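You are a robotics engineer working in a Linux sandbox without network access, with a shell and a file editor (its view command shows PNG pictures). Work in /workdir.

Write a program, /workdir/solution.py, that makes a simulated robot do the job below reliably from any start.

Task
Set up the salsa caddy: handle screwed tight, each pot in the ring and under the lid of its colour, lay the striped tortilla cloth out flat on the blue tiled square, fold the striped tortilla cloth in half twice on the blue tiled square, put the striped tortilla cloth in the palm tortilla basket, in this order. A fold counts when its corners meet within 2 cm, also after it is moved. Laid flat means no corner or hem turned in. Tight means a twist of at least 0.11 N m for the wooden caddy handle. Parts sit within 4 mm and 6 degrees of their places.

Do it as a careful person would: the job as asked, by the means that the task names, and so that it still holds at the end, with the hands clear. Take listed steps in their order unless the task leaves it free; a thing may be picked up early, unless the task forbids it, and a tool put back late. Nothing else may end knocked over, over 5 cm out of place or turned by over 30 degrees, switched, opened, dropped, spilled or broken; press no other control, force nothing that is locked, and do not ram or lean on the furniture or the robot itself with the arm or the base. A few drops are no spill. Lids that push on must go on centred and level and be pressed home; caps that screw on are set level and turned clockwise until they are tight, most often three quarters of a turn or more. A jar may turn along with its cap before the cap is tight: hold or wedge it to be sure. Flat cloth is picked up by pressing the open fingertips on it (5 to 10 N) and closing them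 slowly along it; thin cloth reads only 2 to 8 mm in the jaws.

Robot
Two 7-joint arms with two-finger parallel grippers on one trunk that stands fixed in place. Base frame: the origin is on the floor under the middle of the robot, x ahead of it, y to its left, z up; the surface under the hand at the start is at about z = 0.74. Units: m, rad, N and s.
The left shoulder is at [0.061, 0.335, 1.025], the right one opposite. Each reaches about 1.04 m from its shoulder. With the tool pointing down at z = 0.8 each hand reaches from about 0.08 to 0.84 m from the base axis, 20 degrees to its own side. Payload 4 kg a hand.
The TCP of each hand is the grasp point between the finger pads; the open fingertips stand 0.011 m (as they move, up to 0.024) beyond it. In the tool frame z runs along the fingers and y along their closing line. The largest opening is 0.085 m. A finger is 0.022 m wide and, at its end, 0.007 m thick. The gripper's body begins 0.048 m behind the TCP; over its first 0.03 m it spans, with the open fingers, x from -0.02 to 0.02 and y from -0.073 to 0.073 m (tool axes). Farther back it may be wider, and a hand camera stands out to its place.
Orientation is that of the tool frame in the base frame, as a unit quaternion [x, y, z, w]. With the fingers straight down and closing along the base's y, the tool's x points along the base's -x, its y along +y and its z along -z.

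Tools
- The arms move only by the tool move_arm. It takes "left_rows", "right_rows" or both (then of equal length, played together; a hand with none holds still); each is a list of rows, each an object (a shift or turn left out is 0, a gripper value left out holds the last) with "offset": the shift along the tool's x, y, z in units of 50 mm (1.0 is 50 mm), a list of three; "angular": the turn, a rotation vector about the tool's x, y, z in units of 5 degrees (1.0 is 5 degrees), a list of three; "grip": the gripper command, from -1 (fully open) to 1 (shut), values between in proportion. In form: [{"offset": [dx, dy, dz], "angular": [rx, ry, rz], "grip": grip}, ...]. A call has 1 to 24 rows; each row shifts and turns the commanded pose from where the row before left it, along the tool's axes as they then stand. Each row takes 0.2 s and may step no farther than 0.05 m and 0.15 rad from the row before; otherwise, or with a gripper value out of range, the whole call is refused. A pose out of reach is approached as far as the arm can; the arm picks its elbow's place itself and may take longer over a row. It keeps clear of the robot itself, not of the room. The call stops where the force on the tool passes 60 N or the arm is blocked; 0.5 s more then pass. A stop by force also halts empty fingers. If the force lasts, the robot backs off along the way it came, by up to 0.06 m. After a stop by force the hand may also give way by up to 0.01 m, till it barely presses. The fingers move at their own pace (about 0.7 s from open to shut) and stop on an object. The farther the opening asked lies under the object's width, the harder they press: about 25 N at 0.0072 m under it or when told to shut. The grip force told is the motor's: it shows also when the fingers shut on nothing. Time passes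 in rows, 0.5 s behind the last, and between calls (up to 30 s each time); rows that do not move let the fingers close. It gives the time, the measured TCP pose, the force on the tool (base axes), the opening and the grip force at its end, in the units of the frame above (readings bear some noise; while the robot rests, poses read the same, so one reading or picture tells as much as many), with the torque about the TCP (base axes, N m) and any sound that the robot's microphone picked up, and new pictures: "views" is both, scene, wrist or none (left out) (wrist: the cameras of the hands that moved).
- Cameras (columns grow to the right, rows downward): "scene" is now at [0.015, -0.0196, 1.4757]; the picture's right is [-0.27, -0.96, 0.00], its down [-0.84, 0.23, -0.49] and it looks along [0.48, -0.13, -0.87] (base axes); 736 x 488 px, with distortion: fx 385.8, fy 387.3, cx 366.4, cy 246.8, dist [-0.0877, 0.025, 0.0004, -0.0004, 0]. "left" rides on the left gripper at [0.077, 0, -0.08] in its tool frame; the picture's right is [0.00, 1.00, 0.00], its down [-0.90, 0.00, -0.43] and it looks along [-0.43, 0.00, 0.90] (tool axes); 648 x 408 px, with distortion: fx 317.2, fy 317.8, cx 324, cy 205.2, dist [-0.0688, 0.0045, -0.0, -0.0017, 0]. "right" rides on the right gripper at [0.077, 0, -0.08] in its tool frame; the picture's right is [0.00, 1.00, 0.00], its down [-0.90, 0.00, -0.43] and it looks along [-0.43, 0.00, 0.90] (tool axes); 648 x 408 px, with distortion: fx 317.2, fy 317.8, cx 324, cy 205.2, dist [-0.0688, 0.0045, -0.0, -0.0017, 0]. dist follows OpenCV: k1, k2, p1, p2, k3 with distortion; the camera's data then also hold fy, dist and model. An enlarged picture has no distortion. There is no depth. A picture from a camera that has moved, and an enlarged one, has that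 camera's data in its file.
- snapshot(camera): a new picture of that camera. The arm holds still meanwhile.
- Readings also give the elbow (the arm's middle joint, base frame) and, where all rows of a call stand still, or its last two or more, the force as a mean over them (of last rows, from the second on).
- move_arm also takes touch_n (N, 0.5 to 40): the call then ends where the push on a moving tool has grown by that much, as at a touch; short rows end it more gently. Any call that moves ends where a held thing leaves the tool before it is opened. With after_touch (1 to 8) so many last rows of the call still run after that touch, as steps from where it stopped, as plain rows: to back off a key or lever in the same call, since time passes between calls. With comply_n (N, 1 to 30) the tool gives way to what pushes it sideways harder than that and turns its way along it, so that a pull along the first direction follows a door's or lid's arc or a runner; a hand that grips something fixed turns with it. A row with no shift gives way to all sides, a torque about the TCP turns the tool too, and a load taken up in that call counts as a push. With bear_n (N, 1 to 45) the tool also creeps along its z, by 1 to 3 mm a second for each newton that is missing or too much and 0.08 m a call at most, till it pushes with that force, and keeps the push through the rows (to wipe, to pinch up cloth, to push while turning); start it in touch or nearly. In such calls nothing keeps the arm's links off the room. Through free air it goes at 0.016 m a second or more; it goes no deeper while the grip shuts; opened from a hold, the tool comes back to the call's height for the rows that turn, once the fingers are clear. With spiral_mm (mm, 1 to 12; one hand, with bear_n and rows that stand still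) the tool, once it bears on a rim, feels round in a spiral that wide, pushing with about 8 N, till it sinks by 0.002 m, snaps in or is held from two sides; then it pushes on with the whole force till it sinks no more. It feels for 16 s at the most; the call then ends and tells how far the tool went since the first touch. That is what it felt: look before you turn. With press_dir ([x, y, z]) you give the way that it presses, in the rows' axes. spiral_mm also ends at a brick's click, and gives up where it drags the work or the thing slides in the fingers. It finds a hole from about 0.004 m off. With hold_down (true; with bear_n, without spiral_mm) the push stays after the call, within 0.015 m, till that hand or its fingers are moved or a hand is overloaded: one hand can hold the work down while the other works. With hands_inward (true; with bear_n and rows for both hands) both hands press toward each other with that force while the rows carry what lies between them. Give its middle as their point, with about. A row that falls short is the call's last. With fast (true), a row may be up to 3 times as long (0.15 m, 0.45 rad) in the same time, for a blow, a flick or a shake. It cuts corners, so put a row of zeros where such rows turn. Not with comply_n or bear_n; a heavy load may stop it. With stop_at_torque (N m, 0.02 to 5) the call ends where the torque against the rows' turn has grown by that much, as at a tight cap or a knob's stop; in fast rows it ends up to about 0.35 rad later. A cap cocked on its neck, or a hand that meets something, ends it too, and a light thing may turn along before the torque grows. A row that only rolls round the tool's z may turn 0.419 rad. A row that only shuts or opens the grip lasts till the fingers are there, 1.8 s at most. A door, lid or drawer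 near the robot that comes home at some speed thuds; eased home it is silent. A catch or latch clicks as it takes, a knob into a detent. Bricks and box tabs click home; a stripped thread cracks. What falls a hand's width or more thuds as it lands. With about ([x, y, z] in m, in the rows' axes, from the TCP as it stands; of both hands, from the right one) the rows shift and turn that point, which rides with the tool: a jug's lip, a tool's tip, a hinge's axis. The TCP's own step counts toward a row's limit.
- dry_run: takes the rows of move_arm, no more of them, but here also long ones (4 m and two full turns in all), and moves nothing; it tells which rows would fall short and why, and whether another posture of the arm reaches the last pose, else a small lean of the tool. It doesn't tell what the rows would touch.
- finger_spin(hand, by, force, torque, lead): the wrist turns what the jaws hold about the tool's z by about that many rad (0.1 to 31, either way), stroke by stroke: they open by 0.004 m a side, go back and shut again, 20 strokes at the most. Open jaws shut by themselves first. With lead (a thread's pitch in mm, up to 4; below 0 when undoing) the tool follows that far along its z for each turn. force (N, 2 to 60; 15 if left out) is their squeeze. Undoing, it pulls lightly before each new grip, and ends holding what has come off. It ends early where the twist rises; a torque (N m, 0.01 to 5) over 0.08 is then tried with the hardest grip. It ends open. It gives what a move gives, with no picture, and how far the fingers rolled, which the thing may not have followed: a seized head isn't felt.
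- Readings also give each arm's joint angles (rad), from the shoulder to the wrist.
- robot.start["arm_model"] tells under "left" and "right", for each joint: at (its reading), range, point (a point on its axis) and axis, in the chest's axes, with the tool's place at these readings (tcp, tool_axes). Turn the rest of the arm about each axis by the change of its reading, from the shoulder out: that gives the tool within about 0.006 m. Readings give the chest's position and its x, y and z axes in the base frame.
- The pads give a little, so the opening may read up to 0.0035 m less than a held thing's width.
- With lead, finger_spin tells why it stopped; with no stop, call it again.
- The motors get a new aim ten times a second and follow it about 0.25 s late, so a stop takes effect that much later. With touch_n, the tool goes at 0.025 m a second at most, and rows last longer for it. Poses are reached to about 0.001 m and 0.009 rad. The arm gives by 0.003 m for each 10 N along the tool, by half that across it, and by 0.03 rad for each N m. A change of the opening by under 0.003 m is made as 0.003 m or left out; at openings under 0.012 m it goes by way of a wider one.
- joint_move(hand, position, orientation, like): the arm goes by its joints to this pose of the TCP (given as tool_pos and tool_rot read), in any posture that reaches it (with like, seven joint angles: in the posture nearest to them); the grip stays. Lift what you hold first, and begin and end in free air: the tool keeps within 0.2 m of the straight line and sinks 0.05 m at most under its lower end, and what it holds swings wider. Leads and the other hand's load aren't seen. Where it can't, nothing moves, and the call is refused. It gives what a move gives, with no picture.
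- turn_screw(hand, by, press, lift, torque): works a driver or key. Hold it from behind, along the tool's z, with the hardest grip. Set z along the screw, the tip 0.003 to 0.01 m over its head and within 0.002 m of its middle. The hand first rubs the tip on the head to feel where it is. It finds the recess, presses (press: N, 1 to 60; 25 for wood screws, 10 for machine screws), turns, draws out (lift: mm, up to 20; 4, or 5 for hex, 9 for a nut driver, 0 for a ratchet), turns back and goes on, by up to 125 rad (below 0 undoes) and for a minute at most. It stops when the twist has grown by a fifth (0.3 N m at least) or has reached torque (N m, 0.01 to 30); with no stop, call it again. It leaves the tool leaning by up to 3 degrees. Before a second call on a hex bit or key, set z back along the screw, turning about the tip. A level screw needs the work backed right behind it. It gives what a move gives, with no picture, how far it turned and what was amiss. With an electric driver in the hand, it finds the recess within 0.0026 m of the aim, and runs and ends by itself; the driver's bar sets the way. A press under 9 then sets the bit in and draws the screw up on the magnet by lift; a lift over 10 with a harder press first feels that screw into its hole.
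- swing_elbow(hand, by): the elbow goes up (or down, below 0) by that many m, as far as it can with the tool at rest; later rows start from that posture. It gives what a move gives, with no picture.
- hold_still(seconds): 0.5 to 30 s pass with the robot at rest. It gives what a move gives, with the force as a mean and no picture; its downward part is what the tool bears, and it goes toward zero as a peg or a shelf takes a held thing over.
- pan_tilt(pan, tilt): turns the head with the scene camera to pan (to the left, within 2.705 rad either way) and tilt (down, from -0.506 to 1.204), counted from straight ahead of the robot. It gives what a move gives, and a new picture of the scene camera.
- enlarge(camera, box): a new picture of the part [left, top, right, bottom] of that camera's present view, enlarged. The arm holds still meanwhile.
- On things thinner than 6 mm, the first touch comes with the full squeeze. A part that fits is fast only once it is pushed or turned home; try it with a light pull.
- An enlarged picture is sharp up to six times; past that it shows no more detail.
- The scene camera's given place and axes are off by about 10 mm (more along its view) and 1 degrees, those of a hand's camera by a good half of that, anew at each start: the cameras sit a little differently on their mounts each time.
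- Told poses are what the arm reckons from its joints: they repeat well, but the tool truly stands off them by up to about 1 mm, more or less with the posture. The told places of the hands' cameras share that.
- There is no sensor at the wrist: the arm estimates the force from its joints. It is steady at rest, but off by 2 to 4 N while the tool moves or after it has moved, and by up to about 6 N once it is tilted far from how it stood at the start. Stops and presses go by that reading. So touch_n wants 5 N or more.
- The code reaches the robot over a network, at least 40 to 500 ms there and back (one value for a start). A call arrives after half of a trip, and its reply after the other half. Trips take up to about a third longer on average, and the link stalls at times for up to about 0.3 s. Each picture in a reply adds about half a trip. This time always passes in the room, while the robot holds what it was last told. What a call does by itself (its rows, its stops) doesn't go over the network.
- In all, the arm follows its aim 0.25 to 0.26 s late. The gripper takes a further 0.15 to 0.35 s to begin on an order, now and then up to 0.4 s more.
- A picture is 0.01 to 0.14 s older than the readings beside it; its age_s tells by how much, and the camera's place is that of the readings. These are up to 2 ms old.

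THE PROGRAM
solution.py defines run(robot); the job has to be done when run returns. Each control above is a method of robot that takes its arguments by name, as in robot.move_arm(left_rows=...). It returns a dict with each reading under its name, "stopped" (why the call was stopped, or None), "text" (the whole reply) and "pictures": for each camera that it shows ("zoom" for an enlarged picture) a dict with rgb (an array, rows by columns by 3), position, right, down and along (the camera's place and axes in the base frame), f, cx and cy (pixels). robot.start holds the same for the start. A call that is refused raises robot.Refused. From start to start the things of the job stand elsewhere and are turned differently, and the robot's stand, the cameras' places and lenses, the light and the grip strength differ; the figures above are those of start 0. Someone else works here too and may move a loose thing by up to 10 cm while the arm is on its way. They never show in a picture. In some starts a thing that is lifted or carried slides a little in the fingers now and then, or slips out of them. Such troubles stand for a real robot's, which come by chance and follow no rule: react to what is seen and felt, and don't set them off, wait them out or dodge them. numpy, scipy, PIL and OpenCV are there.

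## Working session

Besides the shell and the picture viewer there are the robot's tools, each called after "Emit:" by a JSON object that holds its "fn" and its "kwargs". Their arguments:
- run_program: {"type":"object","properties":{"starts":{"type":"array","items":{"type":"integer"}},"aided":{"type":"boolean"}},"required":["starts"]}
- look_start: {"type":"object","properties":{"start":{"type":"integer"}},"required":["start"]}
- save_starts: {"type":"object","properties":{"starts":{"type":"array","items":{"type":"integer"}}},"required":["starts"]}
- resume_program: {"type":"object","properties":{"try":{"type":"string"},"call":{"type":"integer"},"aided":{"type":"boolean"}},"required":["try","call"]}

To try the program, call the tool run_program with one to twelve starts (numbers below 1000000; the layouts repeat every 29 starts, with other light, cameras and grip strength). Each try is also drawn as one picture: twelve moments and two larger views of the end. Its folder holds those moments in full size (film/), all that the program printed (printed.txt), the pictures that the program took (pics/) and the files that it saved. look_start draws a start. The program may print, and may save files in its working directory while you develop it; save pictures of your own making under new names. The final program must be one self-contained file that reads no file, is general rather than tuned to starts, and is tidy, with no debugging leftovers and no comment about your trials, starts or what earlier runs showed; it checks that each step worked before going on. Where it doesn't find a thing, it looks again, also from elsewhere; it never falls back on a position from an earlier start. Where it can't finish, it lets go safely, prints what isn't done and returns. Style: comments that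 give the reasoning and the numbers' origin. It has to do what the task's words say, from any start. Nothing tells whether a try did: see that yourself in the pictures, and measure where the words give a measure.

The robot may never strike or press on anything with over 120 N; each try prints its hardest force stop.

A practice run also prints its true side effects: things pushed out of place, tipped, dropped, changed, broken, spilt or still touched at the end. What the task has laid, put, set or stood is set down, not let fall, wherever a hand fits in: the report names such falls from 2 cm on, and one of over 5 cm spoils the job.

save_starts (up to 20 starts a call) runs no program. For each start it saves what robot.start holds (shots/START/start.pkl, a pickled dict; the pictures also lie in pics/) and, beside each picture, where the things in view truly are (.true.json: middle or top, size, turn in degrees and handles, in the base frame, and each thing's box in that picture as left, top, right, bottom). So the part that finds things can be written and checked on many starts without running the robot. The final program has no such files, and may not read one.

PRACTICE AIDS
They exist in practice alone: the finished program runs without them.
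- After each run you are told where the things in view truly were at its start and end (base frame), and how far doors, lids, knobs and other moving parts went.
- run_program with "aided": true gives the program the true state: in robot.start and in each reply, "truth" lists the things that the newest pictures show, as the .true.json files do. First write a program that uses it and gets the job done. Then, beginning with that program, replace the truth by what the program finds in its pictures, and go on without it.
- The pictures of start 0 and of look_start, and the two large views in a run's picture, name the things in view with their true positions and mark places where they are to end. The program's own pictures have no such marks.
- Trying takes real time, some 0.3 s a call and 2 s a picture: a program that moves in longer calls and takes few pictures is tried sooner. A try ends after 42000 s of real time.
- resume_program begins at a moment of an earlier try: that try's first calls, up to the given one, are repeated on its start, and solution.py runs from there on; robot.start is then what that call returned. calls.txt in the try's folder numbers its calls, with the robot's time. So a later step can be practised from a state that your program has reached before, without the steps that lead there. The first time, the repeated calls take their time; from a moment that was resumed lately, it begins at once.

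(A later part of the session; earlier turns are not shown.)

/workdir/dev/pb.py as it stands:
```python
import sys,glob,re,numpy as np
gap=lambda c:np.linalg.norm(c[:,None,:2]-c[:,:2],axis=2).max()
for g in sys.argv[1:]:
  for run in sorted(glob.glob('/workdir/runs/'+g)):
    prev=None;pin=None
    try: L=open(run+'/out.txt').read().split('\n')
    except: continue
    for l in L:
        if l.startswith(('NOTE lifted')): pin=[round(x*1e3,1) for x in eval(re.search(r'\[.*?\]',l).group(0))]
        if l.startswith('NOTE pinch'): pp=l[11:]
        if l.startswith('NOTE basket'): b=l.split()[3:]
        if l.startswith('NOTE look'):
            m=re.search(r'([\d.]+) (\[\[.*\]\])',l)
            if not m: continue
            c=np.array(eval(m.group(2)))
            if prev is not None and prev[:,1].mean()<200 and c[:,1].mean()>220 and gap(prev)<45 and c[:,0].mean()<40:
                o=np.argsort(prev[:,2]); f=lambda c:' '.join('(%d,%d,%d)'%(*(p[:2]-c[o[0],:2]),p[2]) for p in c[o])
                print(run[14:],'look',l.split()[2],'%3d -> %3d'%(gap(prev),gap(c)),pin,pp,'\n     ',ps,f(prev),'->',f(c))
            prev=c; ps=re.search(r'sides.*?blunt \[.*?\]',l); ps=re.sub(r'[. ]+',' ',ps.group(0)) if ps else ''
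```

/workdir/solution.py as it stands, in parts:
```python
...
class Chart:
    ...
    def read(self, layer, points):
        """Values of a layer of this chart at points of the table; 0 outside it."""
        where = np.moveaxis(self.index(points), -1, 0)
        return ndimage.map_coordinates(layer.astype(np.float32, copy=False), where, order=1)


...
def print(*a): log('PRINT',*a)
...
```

```bash
cd /workdir/dev; cat f2.py; timeout 100 python3 f2.py '105*'; timeout 100 python3 f2.py '104*'; cat f1.py; timeout 100 python3 f1.py '105*'; timeout 100 python3 f1.py '104*'
```

```text
"""fold 2: layers before, pinch, hanging, after"""
import sys,glob,re,numpy as np
gap=lambda c:np.linalg.norm(c[:,None]-c,axis=2).max()
for g in sys.argv[1:]:
  for run in sorted(glob.glob('/workdir/runs/'+g)):
    prev=None;pin=None;pk=None;op=None
    try: L=open(run+'/out.txt').read().split('\n')
    except: continue
    for l in L:
        if l.startswith('NOTE lifted'): pin=[round(x*1e3,1) for x in eval(re.search(r'\[.*?\]',l).group(0))]
        if l.startswith('NOTE pinch'): pp=re.sub(r'0\.00(\d)(\d?)',r'\1.\2',l[11:]).replace(',','')
        if l.startswith('NOTE pair'): op=None
        if 'bear_n' in l and op is None: op=round(1e3*float(re.search(r' o=([\d.]+)',l).group(1)))
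        if l.startswith('PEEK'): pk=np.array(eval(l[5:]))
        if l.startswith('NOTE look'):
            m=re.search(r'([\d.]+) (\[\[.*\]\])',l)
            if not m: continue
            c=np.array(eval(m.group(2))); o=float(m.group(1))
            ps=re.search(r'sides.*?blunt \[.*?\]',l); ps=re.sub(r'[. ]+',' ',ps.group(0)).replace('sides ','').replace('blunt ','') if ps else ''
            if prev is not None and .47<po<.54 and o<.33 and pin:
                far=np.argsort(-prev[:,0]); A,D=sorted(far[:2],key=lambda i:prev[i,2]); B,C=far[2:]
                if (A-B)%2==0: B,C=C,B
                if prev[A,2]+prev[B,2]>prev[C,2]+prev[D,2]: A,B,C,D=D,C,B,A
                ax=(prev[A]+prev[D]-prev[B]-prev[C])[:2].astype(float); ax/=np.linalg.norm(ax); R=np.array([ax,[-ax[1],ax[0]]])
                if np.linalg.norm(prev[A]-prev[D])<30 and np.linalg.norm(prev[B]-prev[C])<30:
                    print(run[14:].replace('_start',':'),'miss',(R@(prev[D]-prev[A])[:2]).round().astype(int),(R@(prev[C]-prev[B])[:2]).round().astype(int),'o',op,pp,pin,'hang',pk[[A,B,C,D],2] if pk is not None else '',' '.join('(%d,%d,%d)'%(*(p[:2]-c[A,:2]),p[2]) for p in c[[B,C,D]]),'gap %d'%gap(c),ps)
            prev=c;po=o;pin=None;pk=None
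105:209 miss [-3  2] [ 0 -2] o 46 [4. 2.7] [27.3 27.7] [2.0, 2.5] hang [ 3  1 48 46] (-3,-2,1) (53,39,1) (46,26,5) gap 69 [189 171 150 139 ] [ 2 51 4 0 ]
105:209 miss [-2  1] [-3 -1] o 46 [7.3 2.5] [17.5 27.6] [3.5, 2.5] hang [31 37 32 28] (2,1,4) (-1,1,3) (-2,-1,1) gap 5 [148 146 150 142 ] [3 2 5 2 ]
105:210 miss [0 1] [0 0] o 46 [4.8 2.3] [5.7 28.5] [2.3, 2.3] hang [31 34 40 35] (-1,-4,2) (-1,-2,6) (5,0,1) gap 8 [153 147 152 146 ] [3 3 4 4 ]
105:211 miss [4 4] [6 5] o 47 [2.9 2.9] [28.3 28.1] [2.9, 2.3] hang [32 31 52 41] (-1,12,3) (10,16,3) (5,6,1) gap 18 [152 159 155 141 ] [3 8 8 4 ]
105:211 miss [-7  1] [1 2] o 46 [3.2 5.9] [28.2 15.1] [3.2, 2.3] hang [34 33 42 52] (-2,8,4) (3,13,4) (14,3,1) gap 17 [156 156 155 139 ] [ 2 4 11 11 ]
105:212 miss [-1  3] [-7  6] o 46 [3.2 2.5] [10.3 8.8] [3.2, 2.1] hang [34 46 72 34] (5,-8,12) (20,27,1) (1,0,1) gap 39 [150 175 152 143 ] [ 8 21 5 6 ]
105:213 miss [2 6] [ 7 -3] o 46 [5.1 2.9] [20.1 30.7] [3.2, 2.4] hang [31 49 57 54] (11,16,13) (40,-32,5) (24,16,1) gap 56 [155 157 151 140 ] [ 9 15 9 2 ]
105:213 miss [-1  3] [8 0] o 46 [3.5 2.4] [30.6 6.0] [1.9, 1.9] hang [  1 -19  47  49] (-59,34,1) (-32,67,2) (-34,84,9) gap 91 [152 168 156 145 ] [11 21 15 12 ]
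105:213 miss [-9  1] [-4  1] o 46 [2.9 3.5] [31.1 5.2] [1.9, 3.2] hang [26 28 39 49] (0,-6,5) (4,-1,2) (14,4,1) gap 17 [158 150 149 140 ] [6 5 4 4 ]
105:214 miss [-1  1] [1 4] o 46 [2.7 2.4] [27.5 37.3] [2.7, 2.4] hang [28 30 37 31] (1,-3,7) (1,-1,9) (6,3,1) gap 10 [154 147 152 144 ] [3 3 6 3 ]
105:227 miss [2 2] [ 2 -1] o 46 [3.7 5.1] [10.1 8.7] [3.7, 2.4] hang [32 28 34 35] (0,32,1) (4,34,2) (9,10,1) gap 34 [150 173 171 140 ] [ 1 3 26 3 ]
105:230 miss [-6  6] [ 0 -5] o 46 [2.8 2.4] [40.3 40.4] [2.8, 2.4] hang [34 34 47 50] (-3,-1,3) (2,1,3) (10,8,1) gap 15 [152 149 154 143 ] [2 6 7 3 ]
105:230 miss [-5  3] [-1 -1] o 46 [4. 2.4] [13.3 40.8] [2.8, 2.4] hang [29 28 40 50] (-2,-1,4) (3,4,4) (14,4,1) gap 17 [158 149 152 144 ] [3 6 7 4 ]
104:199 miss [-1  2] [ 0 -1] o 46 [7.2 3.6] [15.7 5.7] [3.6, 3.6] hang [28 31 37 33] (0,-2,3) (1,-1,5) (5,-1,1) gap 5 [154 149 150 145 ] [4 4 3 3 ]
104:199 miss [-1  1] [7 2] o 46 [2.8 2.8] [24.9 24.5] [2.0, 2.4] hang [34 41 62 61] (-13,-9,1) (4,-3,2) (21,15,6) gap 41 [157 171 153 146 ] [ 0 27 11 5 ]
104:200 miss [1 0] [3 3] o 46 [2.9 2.6] [40.2 41.2] [2.6, 2.6] hang [31 31 43 35] (-2,-1,2) (2,2,9) (6,5,1) gap 10 [150 149 150 145 ] [3 5 5 3 ]
104:201 miss [0 0] [0 2] o 46 [6.1 2.5] [6.5 35.7] [2.9, 2.5] hang [34 36 57 37] (-6,-7,4) (7,6,4) (5,1,1) gap 18 [155 153 155 142 ] [ 1 11 9 4 ]
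104:202 miss [-4  1] [-4 -1] o 46 [4.8 2.8] [8.5 26.8] [3.2, 2.3] hang [29 34 38 32] (2,-4,7) (1,-1,9) (7,-1,1) gap 10 [152 149 151 143 ] [2 3 4 3 ]
104:203 miss [ 2 -4] [8 0] o 46 [4.4 4.] [7.2 34.7] [3.6, 2.0] hang [29 29 56 33] (-1,9,9) (17,22,4) (1,-2,6) gap 28 [149 167 153 141 ] [ 3 17 9 12 ]
104:204 miss [ 2 -1] [ 2 -2] o 46 [5.7 2.3] [4.3 34.5] [2.7, 2.3] hang [32 28 37 35] (0,7,1) (3,6,3) (11,8,1) gap 13 [154 148 153 145 ] [2 4 5 3 ]
104:205 miss [3 1] [ 8 -1] o 46 [8.5 4.8] [13.0 5.2] [2.7, 3.7] hang [26 25 44 34] (0,5,3) (11,3,15) (7,6,1) gap 18 [150 147 152 143 ] [2 3 5 6 ]
104:206 miss [-1  3] [-1  4] o 46 [6.9 6.4] [15.6 12.9] [3.6, 4.1] hang [33 34 49 33] (-2,-8,2) (12,10,3) (0,-1,1) gap 22 [150 161 149 148 ] [ 4 15 3 2 ]
104:207 miss [-2  0] [-1 -1] o 46 [2.2 4.3] [33.7 7.6] [1.4, 3.6] hang [-23 -17  50  40] (4,13,1) (64,113,1) (63,107,1) gap 129 [131 205 234 138 ] [ 1 1 67 2 ]
104:217 miss [ 7 -2] [8 2] o 46 [7.5 3.2] [16.1 25.1] [3.5, 2.5] hang [36 29 43 30] (-1,5,11) (7,6,9) (-1,4,1) gap 11 [147 151 152 143 ] [1 5 6 4 ]
104:219 miss [-7  1] [-1  1] o 46 [6.1 4.8] [10.2 7.1] [2.1, 2.3] hang [-5  2 74 41] (2,6,5) (53,116,1) (43,98,5) gap 127 [110 173 204 146 ] [10 8 44 6 ]
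104:219 miss [-1 -3] [3 1] o 46 [6.3 4.] [10.5 5.2] [2.7, 3.6] hang [30 34 46 33] (2,0,3) (5,2,3) (7,-3,1) gap 7 [153 150 154 145 ] [4 3 4 4 ]
104:219 miss [ 9 -1] [8 1] o 46 [5.3 4.4] [6.1 8.3] [2.7, 3.2] hang [35 32 55 38] (-1,6,2) (12,9,2) (3,5,1) gap 15 [151 156 154 141 ] [2 9 8 2 ]
"""fold 1: offset of the near half's corners from the far half's, along the strip (to the hands' left) and across (toward the fold)"""
import sys,glob,re,numpy as np
for r in sys.argv[1:]:
  A=[]
  for run in sorted(glob.glob('/workdir/runs/'+r)):
    last=None
    try: F=open(run+'/out.txt')
    except Exception: continue
    for l in F:
        if l.startswith('NOTE look'):
            m=re.search(r'([\d.]+) (\[\[.*\]\])',l)
            if not m: continue
            o,c=float(m.group(1)),np.array(eval(m.group(2)),float)
            if last is not None and last[0]>.93 and .44<o<.56:
                k=c[[np.argmax(last[1][:,:2]@d) for d in ((1,1),(-1,1),(-1,-1),(1,-1))]]
                if np.linalg.norm(k[0]-k[1])<60:
                    u=(k[0]+k[1]-k[2]-k[3])[:2]; u/=np.linalg.norm(u); v=np.array([u[1],-u[0]])
                    e=[(k[1]-k[0])[:2]@u,(k[2]-k[3])[:2]@u,(k[1]-k[0])[:2]@v,(k[2]-k[3])[:2]@v]; A.append(e)
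                    q=last[1][[np.argmax(last[1][:,:2]@d) for d in ((1,1),(-1,1),(-1,-1),(1,-1))]][:,:2]; N=np.linalg.norm
                    print('sides',np.round(N(q-np.roll(q,-1,0),axis=1)),'diag %.0f %.0f shear %3.0f'%(N(q[0]-q[2]),N(q[1]-q[3]),(N(q[1]-q[3])-N(q[0]-q[2]))/1.414),run[14:].replace('_start',':'),'dir %3.0f along %3.0f %3.0f across %3.0f %3.0f'%(np.degrees(np.arctan2(u[1],u[0])),*e))
            last=o,c
sides [291. 291. 296. 286.] diag 419 404 shear -11 105:208 dir  20 along   4  11 across  33  -3
sides [289. 296. 294. 296.] diag 414 417 shear   2 105:209 dir  18 along  -3   0 across  -2   2
sides [288. 293. 294. 294.] diag 414 412 shear  -2 105:209 dir  21 along   2   3 across   1  -1
sides [296. 295. 291. 290.] diag 415 414 shear  -1 105:210 dir  21 along   0   0 across  -1   0
sides [283. 291. 294. 295.] diag 406 417 shear   7 105:211 dir  22 along   4   6 across  -4  -5
sides [291. 287. 295. 288.] diag 410 411 shear   0 105:211 dir  20 along  -7   1 across  -1  -2
sides [291. 298. 290. 281.] diag 412 409 shear  -2 105:212 dir  21 along  -1  -7 across  -3  -6
sides [290. 296. 291. 292.] diag 409 417 shear   5 105:212 dir  21 along   2   4 across  -0   0
sides [287. 292. 293. 292.] diag 411 412 shear   1 105:212 dir  18 along  -3   3 across  16   3
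sides [290. 292. 283. 291.] diag 404 413 shear   6 105:213 dir  22 along   2   7 across  -6   3
sides [296. 291. 290. 293.] diag 415 412 shear  -2 105:213 dir  21 along  -1   8 across  -3  -0
sides [295. 290. 288. 295.] diag 417 409 shear  -5 105:213 dir  21 along  -9  -4 across  -1  -1
sides [295. 294. 290. 296.] diag 417 414 shear  -2 105:214 dir  21 along  -1   1 across  -1  -4
sides [290. 297. 297. 290.] diag 415 415 shear   0 105:227 dir  22 along   4   5 across  -0  -6
sides [286. 297. 291. 290.] diag 409 414 shear   3 105:227 dir  21 along   2   2 across  -2   1
sides [289. 291. 292. 295.] diag 412 414 shear   2 105:230 dir  20 along  -6   0 across  -6   5
sides [292. 294. 293. 298.] diag 416 416 shear  -0 105:230 dir  19 along  -5  -1 across  -3   1
sides [294. 286. 279. 285.] diag 416 393 shear -16 105:231 dir  18 along -16  -6 across -14  -1
sides [290. 296. 287. 289.] diag 415 407 shear  -6 105:231 dir  19 along -17 -14 across -25   4
sides [295. 288. 292. 295.] diag 409 419 shear   7 105:260 dir  23 along   5  15 across  -1 -10
sides [285. 294. 291. 284.] diag 404 412 shear   6 105:260 dir  25 along  18 -45 across   3 -39
sides [295. 294. 292. 297.] diag 416 417 shear   1 104:199 dir  21 along  -1  -0 across  -2   1
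sides [293. 284. 293. 295.] diag 412 412 shear   0 104:199 dir  20 along  -1   7 across  -1  -2
sides [293. 296. 294. 290.] diag 411 419 shear   5 104:200 dir  22 along   9  10 across  -3 -12
sides [293. 295. 282. 294.] diag 416 408 shear  -6 104:200 dir  22 along   1   3 across   0  -3
sides [292. 294. 291. 293.] diag 412 415 shear   2 104:201 dir  21 along   0  -0 across   0  -2
sides [290. 291. 291. 292.] diag 413 410 shear  -2 104:202 dir  22 along  -4  -4 across  -1   1
sides [278. 282. 292. 296.] diag 410 401 shear  -6 104:203 dir  21 along   2   8 across   4  -0
sides [291. 296. 293. 288.] diag 413 413 shear   0 104:204 dir  21 along   2   2 across   1   2
sides [295. 296. 294. 297.] diag 417 419 shear   1 104:205 dir  25 along  -4  -1 across  -3  27
sides [296. 291. 292. 296.] diag 412 419 shear   6 104:205 dir  21 along   3   8 across  -1   1
sides [296. 297. 281. 285.] diag 419 401 shear -13 104:206 dir  22 along  -1  -1 across  -3  -4
sides [294. 294. 293. 298.] diag 417 417 shear  -0 104:207 dir  21 along  -2  -1 across   0   1
sides [293. 285. 292. 293.] diag 410 412 shear   1 104:207 dir  23 along   1   5 across  -1   5
sides [293. 294. 286. 294.] diag 412 414 shear   2 104:207 dir  23 along  13  12 across   2 -16
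sides [279. 293. 290. 285.] diag 392 419 shear  19 104:217 dir  21 along   7   8 across   2  -2
sides [293. 290. 291. 295.] diag 417 410 shear  -4 104:219 dir  19 along  -7  -1 across  -1  -1
sides [286. 294. 290. 294.] diag 412 411 shear  -1 104:219 dir  21 along  -1   3 across   3  -1
sides [292. 296. 294. 287.] diag 409 418 shear   6 104:219 dir  21 along   9   8 across   1  -1
```

```bash
cd /workdir/dev; cat > pl.py <<'E'
"""calls round each layered pinch: z, Fz, opening"""
import sys,glob,re,numpy as np
for run in sorted(glob.glob('/workdir/runs/'+sys.argv[1])):
    L=open(run+'/out.txt').read().split('\n'); last=0
    for i,l in enumerate(L):
        if l.startswith('NOTE pair'): last=i
        if l.startswith('NOTE act '+sys.argv[2]):
            rows=[[],[]]
            for m in L[last:i]:
                if m.startswith('NOTE pinch'): break
                for k,(p,F,o,g) in enumerate(re.findall(r'p=(\[.*?\]) F=(\[.*?\]) Mz=\S+ o=(\S+) g=(\S+)',m)):
                    z=eval(p)[2]*1e3-740
                    if z<40: rows[k].append('%.1f/%.1f/%.1f'%(z,eval(F)[2],float(o)*1e3))
            print(run[14:].replace('_start',':'),l[9:],' L',*rows[0],' R',*rows[1])
E
python3 pl.py '10[45]*' put_away; python3 pl.py '105*' fold_first | head -8; python3 pl.py '105*' fold_second | head -8; tail -30 ../runs/103_start130/solution.py; grep -n "NOTE act\|NOTE look" ../runs/103_start130/out.txt | cut -c1-200; tail -60 ../runs/103_start130/calls.txt | cut -c1-100 | head -70
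```

```text
104:199 put_awayx  L 27.3/4.0/40.8 26.9/8.6/41.2 26.9/8.9/41.2 28.9/8.3/5.6  R 27.5/0.1/40.8 24.9/7.8/41.2 24.9/7.8/41.2 27.0/8.2/0.0
104:199 put_away  L 26.2/4.2/45.2 25.9/8.1/45.6 25.8/8.2/45.6 28.4/8.3/4.0  R 26.0/1.1/44.8 24.6/7.4/45.2 24.5/7.7/45.2 27.2/9.1/4.4
104:200 put_awayx  L 28.4/0.8/40.6 26.1/7.9/40.6 27.7/7.8/0.0  R 27.1/7.8/40.3 27.0/8.4/40.6 28.5/9.2/3.5
104:200 put_away  L 26.1/-0.5/45.4 24.8/7.9/46.1 27.8/8.9/3.5  R 25.9/8.5/45.4 25.9/8.8/45.4 28.2/8.4/3.2
104:202 put_away  L 27.6/4.4/40.5 27.2/7.5/40.7 28.8/7.7/3.7  R 25.7/1.7/40.5 25.4/9.1/41.2 27.3/9.1/2.8
104:205 put_away  L 38.7/2.6/40.1 28.6/2.0/40.1 27.5/6.7/40.5 27.4/7.9/40.5 29.0/7.6/3.7  R 37.8/-2.1/39.4 27.3/-0.8/40.1 25.9/8.7/40.8 25.9/7.7/40.5 27.4/8.0/4.1
104:217 put_away  L 27.5/6.5/40.8 27.4/7.4/40.8 27.4/7.5/40.8 29.4/8.3/5.3  R 28.6/-1.9/40.5 25.6/8.1/41.3 25.6/7.2/41.3 27.7/7.0/4.0
104:219 put_away  L 26.9/1.8/39.7 26.0/9.0/40.3 29.6/8.3/8.0  R 26.4/-0.7/39.7 25.4/8.0/39.9 27.4/8.9/2.7
104:219 put_away  L 38.1/0.3/39.9 27.2/2.6/39.9 26.4/8.5/40.3 26.6/7.7/40.3 28.3/8.4/3.6  R 38.2/0.3/39.9 26.9/-0.2/40.3 25.2/6.2/40.7 25.2/6.9/40.7 27.2/7.1/6.3
105:209 put_away  L 27.1/3.2/40.0 26.7/8.8/40.8 26.8/7.5/40.5 28.4/8.1/3.5  R 27.4/3.2/40.5 26.6/7.9/40.8 26.5/7.6/40.8 28.2/7.3/4.0
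105:210 put_away  L 27.3/3.2/39.7 26.8/7.0/39.9 26.7/7.7/39.9 31.4/9.6/4.0  R 27.0/0.2/40.3 25.1/7.2/40.7 25.1/7.3/40.7 27.1/8.1/3.6
105:214 put_away  L 38.5/0.8/40.1 27.2/0.9/40.1 26.3/7.1/40.5 26.2/8.7/40.5 28.3/9.1/3.1  R 39.2/-0.8/40.5 29.0/0.0/40.5 25.9/8.1/40.8 25.9/8.1/40.8 27.6/7.9/2.4
105:230 put_away  L 27.5/0.5/39.6 26.6/7.3/40.0 26.5/8.0/40.0 28.3/7.5/2.4  R 27.9/1.9/40.4 25.7/6.3/40.4 25.7/7.9/40.4 27.6/6.7/4.0
105:208 fold_first  L 27.3/-0.5/39.7 24.5/7.6/40.3 24.5/6.3/40.0 26.4/7.9/10.7 26.5/1.9/2.0  R 28.4/2.3/39.7 23.5/4.3/39.7 23.4/7.9/40.0 25.2/6.3/10.7 27.6/1.3/2.0
105:209 fold_first  L 27.8/-0.6/40.5 23.5/6.8/40.8 23.5/6.8/40.8 25.5/6.2/11.2 26.1/0.6/2.0  R 26.0/3.1/40.5 23.7/6.2/40.5 23.6/6.0/40.8 25.7/7.6/11.2 28.2/2.5/2.0
105:209 fold_first  L 27.4/0.3/40.0 23.4/8.9/40.5 25.3/7.5/10.7 26.8/-0.6/2.0  R 26.5/0.2/40.5 23.8/8.5/40.8 25.9/7.5/11.2 28.0/0.9/2.0
105:210 fold_first  L 28.1/2.2/40.3 23.8/4.2/40.3 23.7/8.5/40.3 25.6/5.8/12.0 28.3/1.1/2.1  R 27.6/0.0/40.3 23.2/7.4/40.7 23.2/7.0/40.7 25.0/5.8/11.1 25.1/0.2/2.1
105:211 fold_first  L 27.2/-0.8/40.3 23.3/7.7/40.9 23.3/7.5/40.9 25.3/6.5/11.2 26.4/-2.0/2.0  R 27.3/-0.2/40.3 23.0/7.3/40.9 23.0/7.3/40.9 25.3/5.6/10.8 25.1/-0.8/2.0
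105:211 fold_first  L 26.1/-0.8/40.3 23.5/7.3/40.3 25.3/7.6/10.8 26.2/-1.0/2.0  R 26.3/-1.8/40.0 23.1/7.6/40.3 25.1/5.7/10.8 25.9/-1.0/2.0
105:212 fold_first  L 27.6/3.3/40.5 23.4/3.3/40.5 23.2/8.4/40.5 25.2/6.5/10.8 25.0/1.3/2.1  R 27.0/1.2/40.5 23.4/5.6/40.9 23.4/5.8/40.9 25.5/6.1/10.8 25.4/0.7/2.1
105:212 fold_first  L 26.3/1.9/40.1 23.4/4.8/40.1 23.4/6.6/40.1 25.3/6.7/11.2 26.0/0.1/2.1  R 26.8/0.6/40.1 23.6/7.5/40.5 23.6/7.5/40.5 25.2/7.0/11.6 26.1/2.7/2.1
105:209 fold_second  L 37.0/-2.5/44.7 25.9/-0.2/44.7 24.8/16.0/46.0 24.8/16.2/46.0 27.5/16.5/4.0  R 36.1/2.8/44.7 25.5/3.2/44.7 24.5/15.7/46.0 24.4/16.0/46.5 27.3/16.7/2.7
105:209 fold_second  L 37.4/-1.3/44.7 26.4/-1.2/44.7 24.8/14.6/46.5 24.8/15.2/46.5 27.5/18.7/7.3  R 37.5/1.6/44.7 26.0/2.0/44.7 24.9/16.7/46.0 25.0/15.2/45.5 27.3/15.8/2.5
105:210 fold_second  L 25.2/5.4/45.1 24.9/15.0/46.0 24.9/14.5/46.0 27.2/15.8/4.8  R 25.7/2.1/44.7 23.9/15.1/45.6 23.9/16.4/46.0 26.4/16.9/2.3
105:211 fold_second  L 38.0/-2.3/44.8 26.6/-0.4/44.8 24.2/16.5/46.8 24.2/16.4/46.8 27.3/16.1/2.9  R 38.1/-2.0/44.8 26.8/-0.3/44.8 24.5/15.0/46.4 24.4/17.3/46.8 26.6/17.5/2.9
105:211 fold_second  L 26.9/-2.0/44.8 24.5/15.1/46.4 24.5/15.2/46.4 27.1/16.1/3.2  R 26.6/-0.1/44.8 23.9/16.2/46.4 23.9/16.6/46.4 26.9/18.5/5.9
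105:212 fold_second  L 37.7/1.0/44.8 26.5/0.8/44.8 24.3/15.3/45.6 24.3/15.4/45.6 26.7/17.3/3.2  R 37.9/0.2/44.8 26.9/-0.1/44.8 24.0/14.6/46.0 24.0/16.0/46.0 26.3/15.9/2.5
105:212 fold_secondx  L 38.2/0.4/44.8 27.4/0.9/44.8 24.2/14.6/46.0 24.2/14.6/46.0 26.8/18.3/2.1  R 38.1/1.6/44.8 27.0/0.8/44.8 24.3/16.7/46.0 24.3/16.8/46.0 26.8/16.8/4.0
105:212 fold_second  L 36.1/-0.8/50.3 24.4/1.3/50.3 23.7/15.0/50.7 23.6/16.1/50.7 27.3/17.4/8.7  R 38.2/0.6/50.0 27.5/1.3/50.0 23.4/17.7/51.1 23.5/16.4/50.7 26.7/18.1/1.5
CALS=[([0.4648036711796062, 0.08048392493279398], -0.0010225242409893092, {'scene': [-0.001906970984276569, -0.0033635648907065253, 0.005465933715456269, 0.008905206443643747, -0.0008093770921435666, -0.017342951416736634, -4.992268520870157e-05, -3.4098733907017526e-05, 2.7651975717484497e-05], 'left': [-0.0014259557601442843, -0.0016505806411072916, 0.002358543187730253, -0.0039451376241229925, -0.0032901390038072133, -0.014956271858800722, -2.7224425979897707e-05, -0.00010305114379369792, 0.00010500055001985164], 'right': [0.0028325919419081684, 0.002696269155640038, 0.000410088536890483, 0.0012400385898486202, -0.005120704658912121, -0.005019589648074382, 7.715696532140252e-05, 0.0001371950679736853, -6.755280631020886e-05]}, [0.585, -0.22]), ([0.4146588928613961, 0.030445779362523], 0.0007660050812391388, {'scene': [-0.005980289246319347, 0.00819171145813922, -0.008160136144971636, -0.007839271300279567, -0.00685829278732374, 0.0017817538521043177, 0.00011770557423978882, -4.140108413720146e-05, -2.78350065767355e-05], 'left': [0.0007204338962554565, 0.005393568947904113, -0.005780928548064711, -0.005231580255731234, 0.0010970796716394966, -0.013024341016283488, -0.000321281256889265, 0.00038334996716587344, -0.00016286452325597458], 'right': [-0.003527265272647649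, 0.0012086741679739202, -0.006068034424443618, -0.0017801652486748335, -0.0004135519199078447, -0.006229140898946319, 0.00020285561791916684, -0.00034143978890260163, -0.00015673069121056226]}, [0.559, -0.22])]
def resumed(robot):
    rig=Rig(robot); rig.head=rig.call('snapshot',camera='scene')['pictures']['scene']
    c,y,m,b=min(CALS,key=lambda e:dist(e[3],TRUTH['stone caddy base']['centre']))
    square=Frame(c,y); rig.mounts={k:np.array(v) for k,v in m.items()}
    keep('cal',(square.centre,square.yaw,rig.mounts,TRUTH))
    return rig,square

PEEK=True
_h=[0]
def hanging(pair):
    _h[0]+=1
    if _h[0]>1: return
    rig=pair.rig
    rig.call('hold_still',seconds=10); note('act','waited'); peek(rig)
    base={h:rig.shifted(h,0*UP) for h in HANDS}
    at=lambda d,z=0:{h:(base[h][0]+[0,d-SIDE[h]*(pair.place[3]/2-np.sqrt((pair.place[3]/2)**2-z*z)),SIDE[h]*z+abs(z)],base[h][1]) for h in HANDS}
    rig.move(*[Leg(at(d),0.24) for d in (.02,-.02,.02,-.02,.015,-.01,.005,0)],Leg(dict.fromkeys(HANDS),rows=5)); note('act','shaken'); peek(rig)
    rig.move(Leg(at(0,.04),.1),Leg(dict.fromkeys(HANDS),rows=3)); note('act','tilted'); peek(rig)
    rig.move(Leg(at(0,0),.1),Leg(dict.fromkeys(HANDS),rows=3)); note('act','level'); peek(rig)
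def run(robot):
    rig,sq=resumed(robot)
    try:
        c=ClothJob(rig,sq,np.array(TRUTH['stone caddy base']['centre'][:2]))
        sheet=c.look(); c.look_at_basket(); note_sheet(c,sheet)
        c.stretch(sheet,set()); sheet=c.look(); note_sheet(c,sheet)
        c.flatten=lambda:sheet
        c.do(); log('NOTE DONE')
    except Exception: log(_tb.format_exc())
    o=own(); log('NOTE act END %.0f'%(1e3*np.linalg.norm(o[:,None]-o,axis=2).max()))
9:NOTE look 1 open 0.98 sides [290. 291. 288. 289.] blunt [1. 3. 5. 4.] 0.98 [[143, 164, 1], [143, -127, 1], [-144, -138, 6], [-149, 159, 1]]
10:NOTE act S5:14x
11:NOTE act S5:14
22:NOTE look 2 open 0.97 sides [288. 287. 288. 294.] blunt [1. 3. 2. 6.] 0.98 [[143, 161, 1], [148, -134, 1], [-141, -135, 6], [-149, 159, 1]]
38:NOTE act waited
42:NOTE act shaken
46:NOTE act tilted
50:NOTE act level
60:NOTE act F1
63:NOTE look 3 open 0.49 sides [295. 145. 289. 147.] blunt [5. 5. 2. 3.] 0.51 [[114, 91, 1], [-164, -13, 1], [-165, -14, 6], [112, 90, 2]]
84:NOTE act F2
87:NOTE look 4 open 0.26 sides [152. 148. 147. 144.] blunt [4. 5. 3. 3.] 0.26 [[-88, 105, 2], [-89, 97, 3], [-84, 102, 9], [-81, 103, 1]]
109:NOTE act F3
113:NOTE look 5 open 0.08 sides [164.  60. 136.  37.] blunt [8. 1. 5. 1.] 0.27 [[-170, 331, 25], [-166, 339, 25], [-141, 397, 11], [-144, 389, 7]]
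117:NOTE look 6 open 0.28 sides [185. 159. 141. 147.] blunt [ 8. 37.  1.  1.] 0.27 [[-170, 331, 25], [-166, 339, 25], [-141, 397, 11], [-144, 389, 7]]
131:NOTE act END 73
121 273.2 s hold_still
122 273.4 s snapshot
123 276.7 s move_arm
124 276.8 s snapshot
125 279.1 s move_arm
126 279.2 s snapshot
127 281.5 s move_arm
128 281.6 s snapshot
129 287.3 s move_arm
130 292.9 s move_arm
131 294.5 s move_arm
132 296.5 s move_arm
133 297.5 s move_arm
134 300.3 s move_arm
135 301.4 s move_arm
136 306.4 s move_arm
137 306.6 s enlarge
138 312.6 s move_arm
139 314.2 s move_arm
140 315.6 s move_arm
141 317.1 s move_arm
142 326.3 s move_arm
143 326.4 s snapshot
144 332.1 s move_arm
145 333.3 s move_arm
146 333.4 s snapshot
147 339.0 s move_arm
148 341.6 s move_arm
149 343.5 s move_arm
150 344.3 s move_arm
151 346.5 s move_arm
152 347.9 s move_arm
153 351.2 s move_arm
154 351.3 s enlarge
155 351.5 s enlarge
156 357.6 s move_arm
157 359.1 s move_arm
158 360.5 s move_arm
159 364.1 s move_arm
160 364.3 s snapshot
161 370.0 s move_arm
162 372.0 s move_arm
163 373.2 s move_arm
164 373.3 s snapshot
165 377.6 s move_arm
166 379.7 s move_arm
167 380.5 s move_arm
168 382.6 s move_arm
169 383.9 s move_arm
170 387.7 s move_arm
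171 390.3 s joint_move
172 390.4 s enlarge
173 391.4 s move_arm
174 393.0 s move_arm
175 393.1 s snapshot
176 395.3 s move_arm
177 396.1 s move_arm
178 397.0 s move_arm
179 399.8 s joint_move
180 400.9 s joint_move
```

```bash
cd /workdir/dev; cat pz.py; timeout 60 python3 pz.py 104:199 104:205 104:219 105:209 105:214 105:230
```

```text
"""pz.py run,.. : the two peeks of the last put-away"""
import sys,glob,re,cv2,numpy as np
from common import montage
ims=[];L=[]
for r in sys.argv[1:]:
    run=glob.glob('/workdir/runs/'+r.replace(':','_start'))[0]
    ps=sorted(glob.glob(run+'/pics/*_left.png'),key=lambda p:int(p.split('/')[-1].split('_')[0]))
    T=open(run+'/out.txt').read().split('\n'); snaps=[i for i,l in enumerate(T) if 'snapshot left' in l]
    pk=[k for k,i in enumerate(snaps) if T[i+1].startswith('PEEK') and np.array(eval(T[i+1][5:]))[:,1].mean()>250]
    if not pk: continue
    k=pk[-1]-len(snaps)
    for p in (ps[k-1],ps[k]):
        im=cv2.imread(p)[90:330,204:444]; ims.append(cv2.resize(np.clip(im.astype(float)**.8*3.2,0,255).astype('uint8'),(400,400),interpolation=cv2.INTER_CUBIC)); L.append(r)
montage(ims,'../view/a.png',4,400,L)
```

View /workdir/view/a.png

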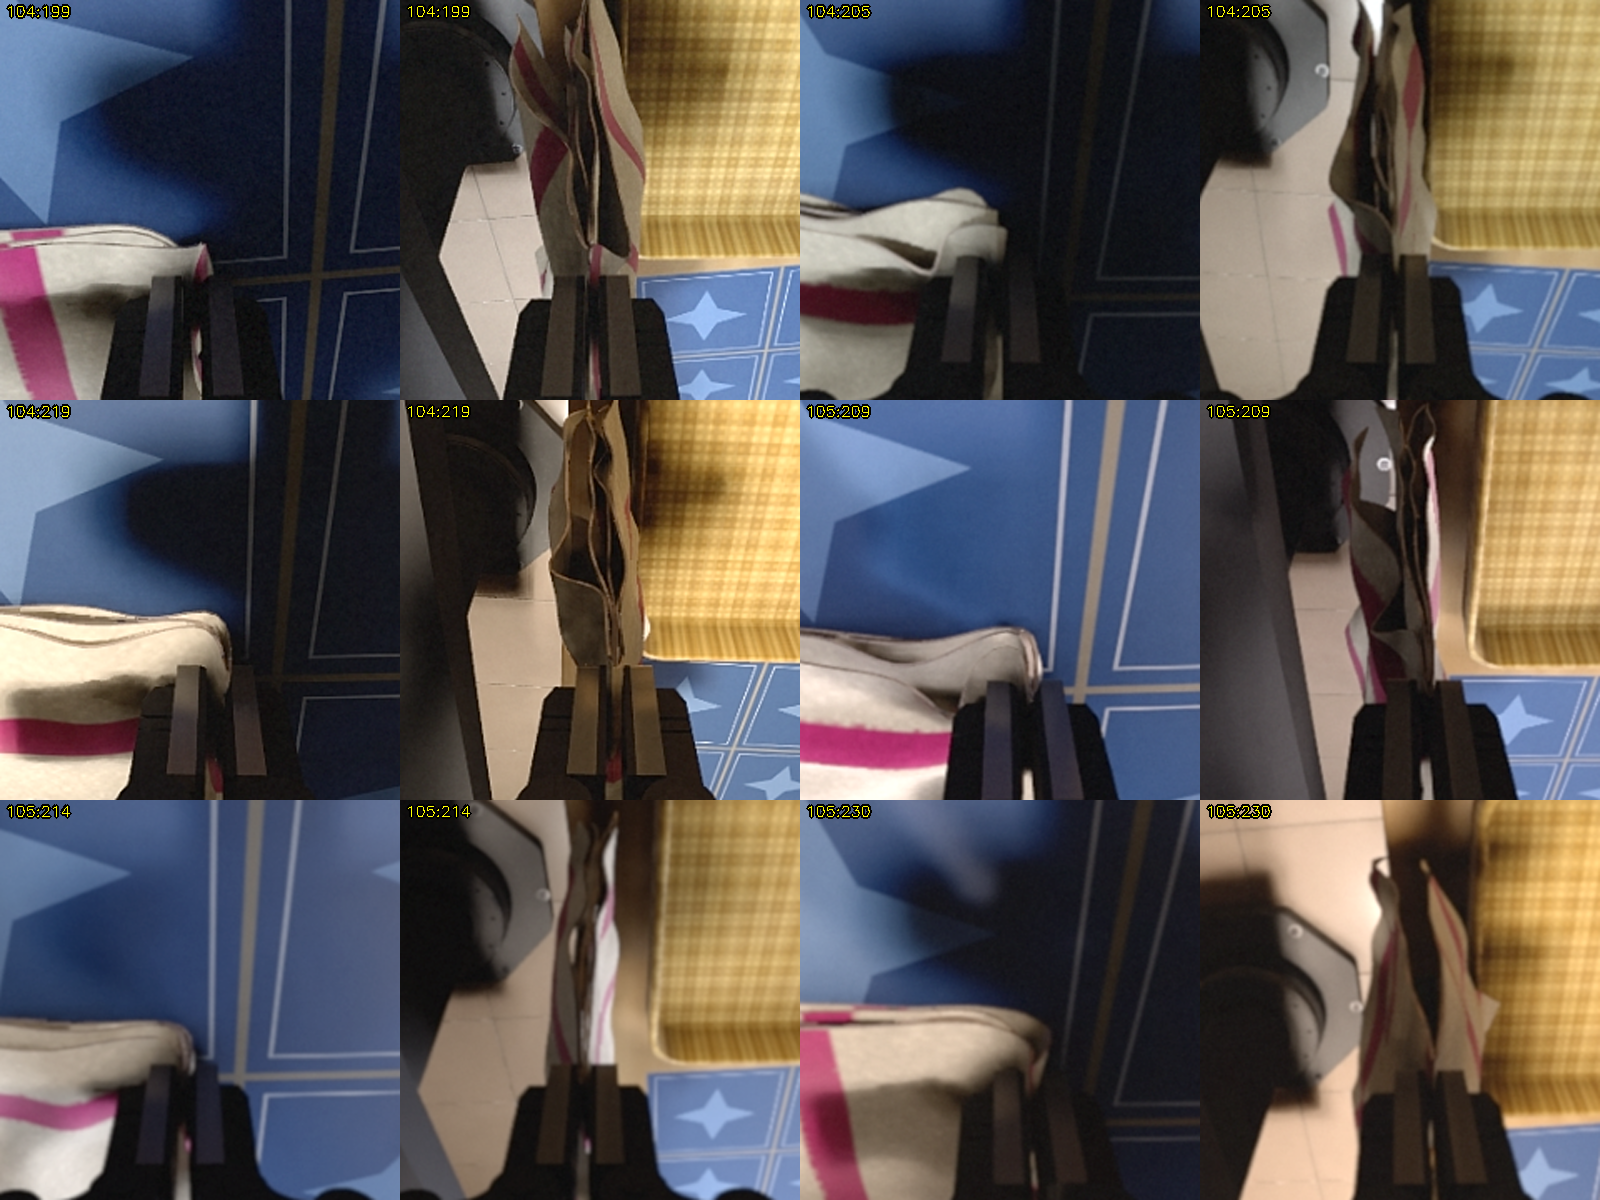

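```bash
cd /workdir/dev; for r in 091_start130 092_start130; do echo == $r; grep -A22 "^def pinch" ../runs/$r/solution.py | grep -v '^$' | cut -c1-170; grep -A12 "def put_away" ../runs/$r/solution.py | cut -c1-170| tail -9; done; grep -l "F3\|put_away" ../runs/0[5-9]*/out.txt | tr '\n' ' '; timeout 100 python3 pb.py '0[5-8]*' | cut -c1-200
```

```text
== 091_start130
def pinch(rig, goals, force=7):
    """Press on the cloth and close slowly along it, while the hands slide to their goals.
    Returns whether every hand has got some of it."""
    hands = list(goals)
    press(rig, hands, force)
    goals = level_with(rig, goals)
    for _ in range(3):
        width = max(rig.opening(hand) for hand in hands)
        try:
            rig.move(Leg(goals, opening=(width, 0), rows=width / 0.0041 + 0.1),
                     Leg(dict.fromkeys(hands), rows=5), bear_n=force)       # the squeeze lags by up to a second
            break
        except Slipped:     # a heap that gives way between the fingers is reported so too
            pass
    note("pinch", [rig.opening(hand) for hand in hands], [rig.state[hand + "_finger_force"] for hand in hands])
    return min(rig.opening(hand) for hand in hands) > HELD
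def check_hold(rig, hands):
    if min(rig.opening(hand) for hand in hands) < HELD:
        raise Slipped("the cloth slipped out of the fingers")
        self.look_at_basket()
        left, _, _, right = sheet.corners
        across, opening = unit(left - right), 0.048 + wider
        start = station(left - 0.028 * across, right + 0.018 * across)
        start[:2] -= (opening / 2 - 0.016) * toward(start[2])
        return self.carry_doubled(start, self.basket.frame, LAY_IN_BASKET, 8, opening, least,
                                  (0.002 - opening / 2) * toward(start[2]))

    def do(self):
== 092_start130
def pinch(rig, goals, force=7):
    """Press on the cloth and close slowly along it, while the hands slide to their goals.
    Returns whether every hand has got some of it."""
    hands = list(goals)
    press(rig, hands, force)
    goals = level_with(rig, goals)
    for _ in range(3):
        width = max(rig.opening(hand) for hand in hands)
        try:
            rig.move(Leg(goals, opening=(width, 0), rows=width / 0.0041 + 0.1),
                     Leg(dict.fromkeys(hands), rows=5), bear_n=force)       # the squeeze lags by up to a second
            break
        except Slipped:     # a heap that gives way between the fingers is reported so too
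            pass
    note("pinch", [rig.opening(hand) for hand in hands], [rig.state[hand + "_finger_force"] for hand in hands])
    return min(rig.opening(hand) for hand in hands) > HELD
def check_hold(rig, hands):
    if min(rig.opening(hand) for hand in hands) < HELD:
        raise Slipped("the cloth slipped out of the fingers")
        self.look_at_basket()
        left, _, _, right = sheet.corners
        across, opening = unit(left - right), 0.048 + wider
        start = station(left - 0.028 * across, right + 0.018 * across)
        start[:2] -= (opening / 2 - 0.016) * toward(start[2])
        return self.carry_doubled(start, [(self.basket.frame, LAY_IN_BASKET)], 8, opening, least,
                                  (0.002 - opening / 2) * toward(start[2]))

    def do(self):
../runs/091_start130/out.txt ../runs/092_start130/out.txt ../runs/093_start186/out.txt ../runs/093_start193/out.txt ../runs/093_start194/out.txt ../runs/093_start197/out.txt 066_start100 look 9  13 ->   7 [4.4, 2.3] [0.0048, 0.0023] [10.1, 45.1] 
      sides [153 149 152 147 ] blunt [4 4 7 3 ] (0,0,1) (-11,-3,1) (-12,-1,2) (-13,-3,4) -> (0,0,6) (-4,-2,6) (-6,-4,7) (-6,-5,9)
066_start90 look 12  13 ->   8 [3.2, 2.5] [0.0036, 0.0025] [28.3, 41.4] 
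      sides [151 150 155 148 ] blunt [6 4 5 5 ] (0,0,1) (-9,-4,4) (-13,-2,5) (-11,-4,6) -> (0,0,6) (-6,1,7) (-7,5,11) (-7,2,12)
066_start91 look 21  27 ->  74 [1.9, 4.0] [0.0036, 0.0043] [2.9, 6.4] 
      sides [155 156 153 143 ] blunt [ 3 10 5 4 ] (0,0,1) (-9,-5,1) (17,3,2) (0,-5,2) -> (0,0,6) (30,58,7) (36,59,6) (9,-10,27)
066_start97 look 12  18 ->   5 [3.2, 2.4] [0.0036, 0.0024] [44.0, 44.0] 
      sides [154 146 152 145 ] blunt [3 4 4 4 ] (0,0,1) (18,3,1) (5,-3,1) (6,-1,14) -> (0,0,8) (2,-1,6) (2,-1,7) (4,-4,21)
066_start99 look 9  12 ->   5 [4.2, 2.7] [0.0046, 0.003] [20.9, 20.8] 
      sides [153 146 153 144 ] blunt [2 3 5 4 ] (0,0,1) (-5,2,2) (-10,8,2) (-7,7,5) -> (0,0,6) (-1,2,7) (-4,3,8) (-3,-1,9)
078_start132 look 4   7 ->   7 [3.2, 3.6] [0.0036, 0.0036] [19.8, 14.4] 
      sides [151 149 153 147 ] blunt [4 2 3 5 ] (0,0,1) (-6,-4,1) (-6,2,1) (-4,-4,11) -> (0,0,6) (0,4,7) (-3,0,7) (3,-3,16)
079_start181 look 20  28 ->   4 [2.4, 2.4] [0.0024, 0.0024] [17.0, 37.9] 
      sides [153 146 154 143 ] blunt [2 4 6 2 ] (0,0,0) (-22,13,3) (-25,13,4) (-24,12,5) -> (0,0,6) (0,4,9) (-3,1,10) (-2,0,11)
085_start130 look 4  17 ->  73 [2.0, 2.4] [0.002, 0.0024] [24.7, 44.7] 
      sides [157 151 149 144 ] blunt [ 3 9 10 3 ] (0,0,1) (-10,-14,1) (-10,-7,1) (-4,-6,7) -> (0,0,6) (-9,-73,6) (-29,-58,6) (3,0,7)
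```

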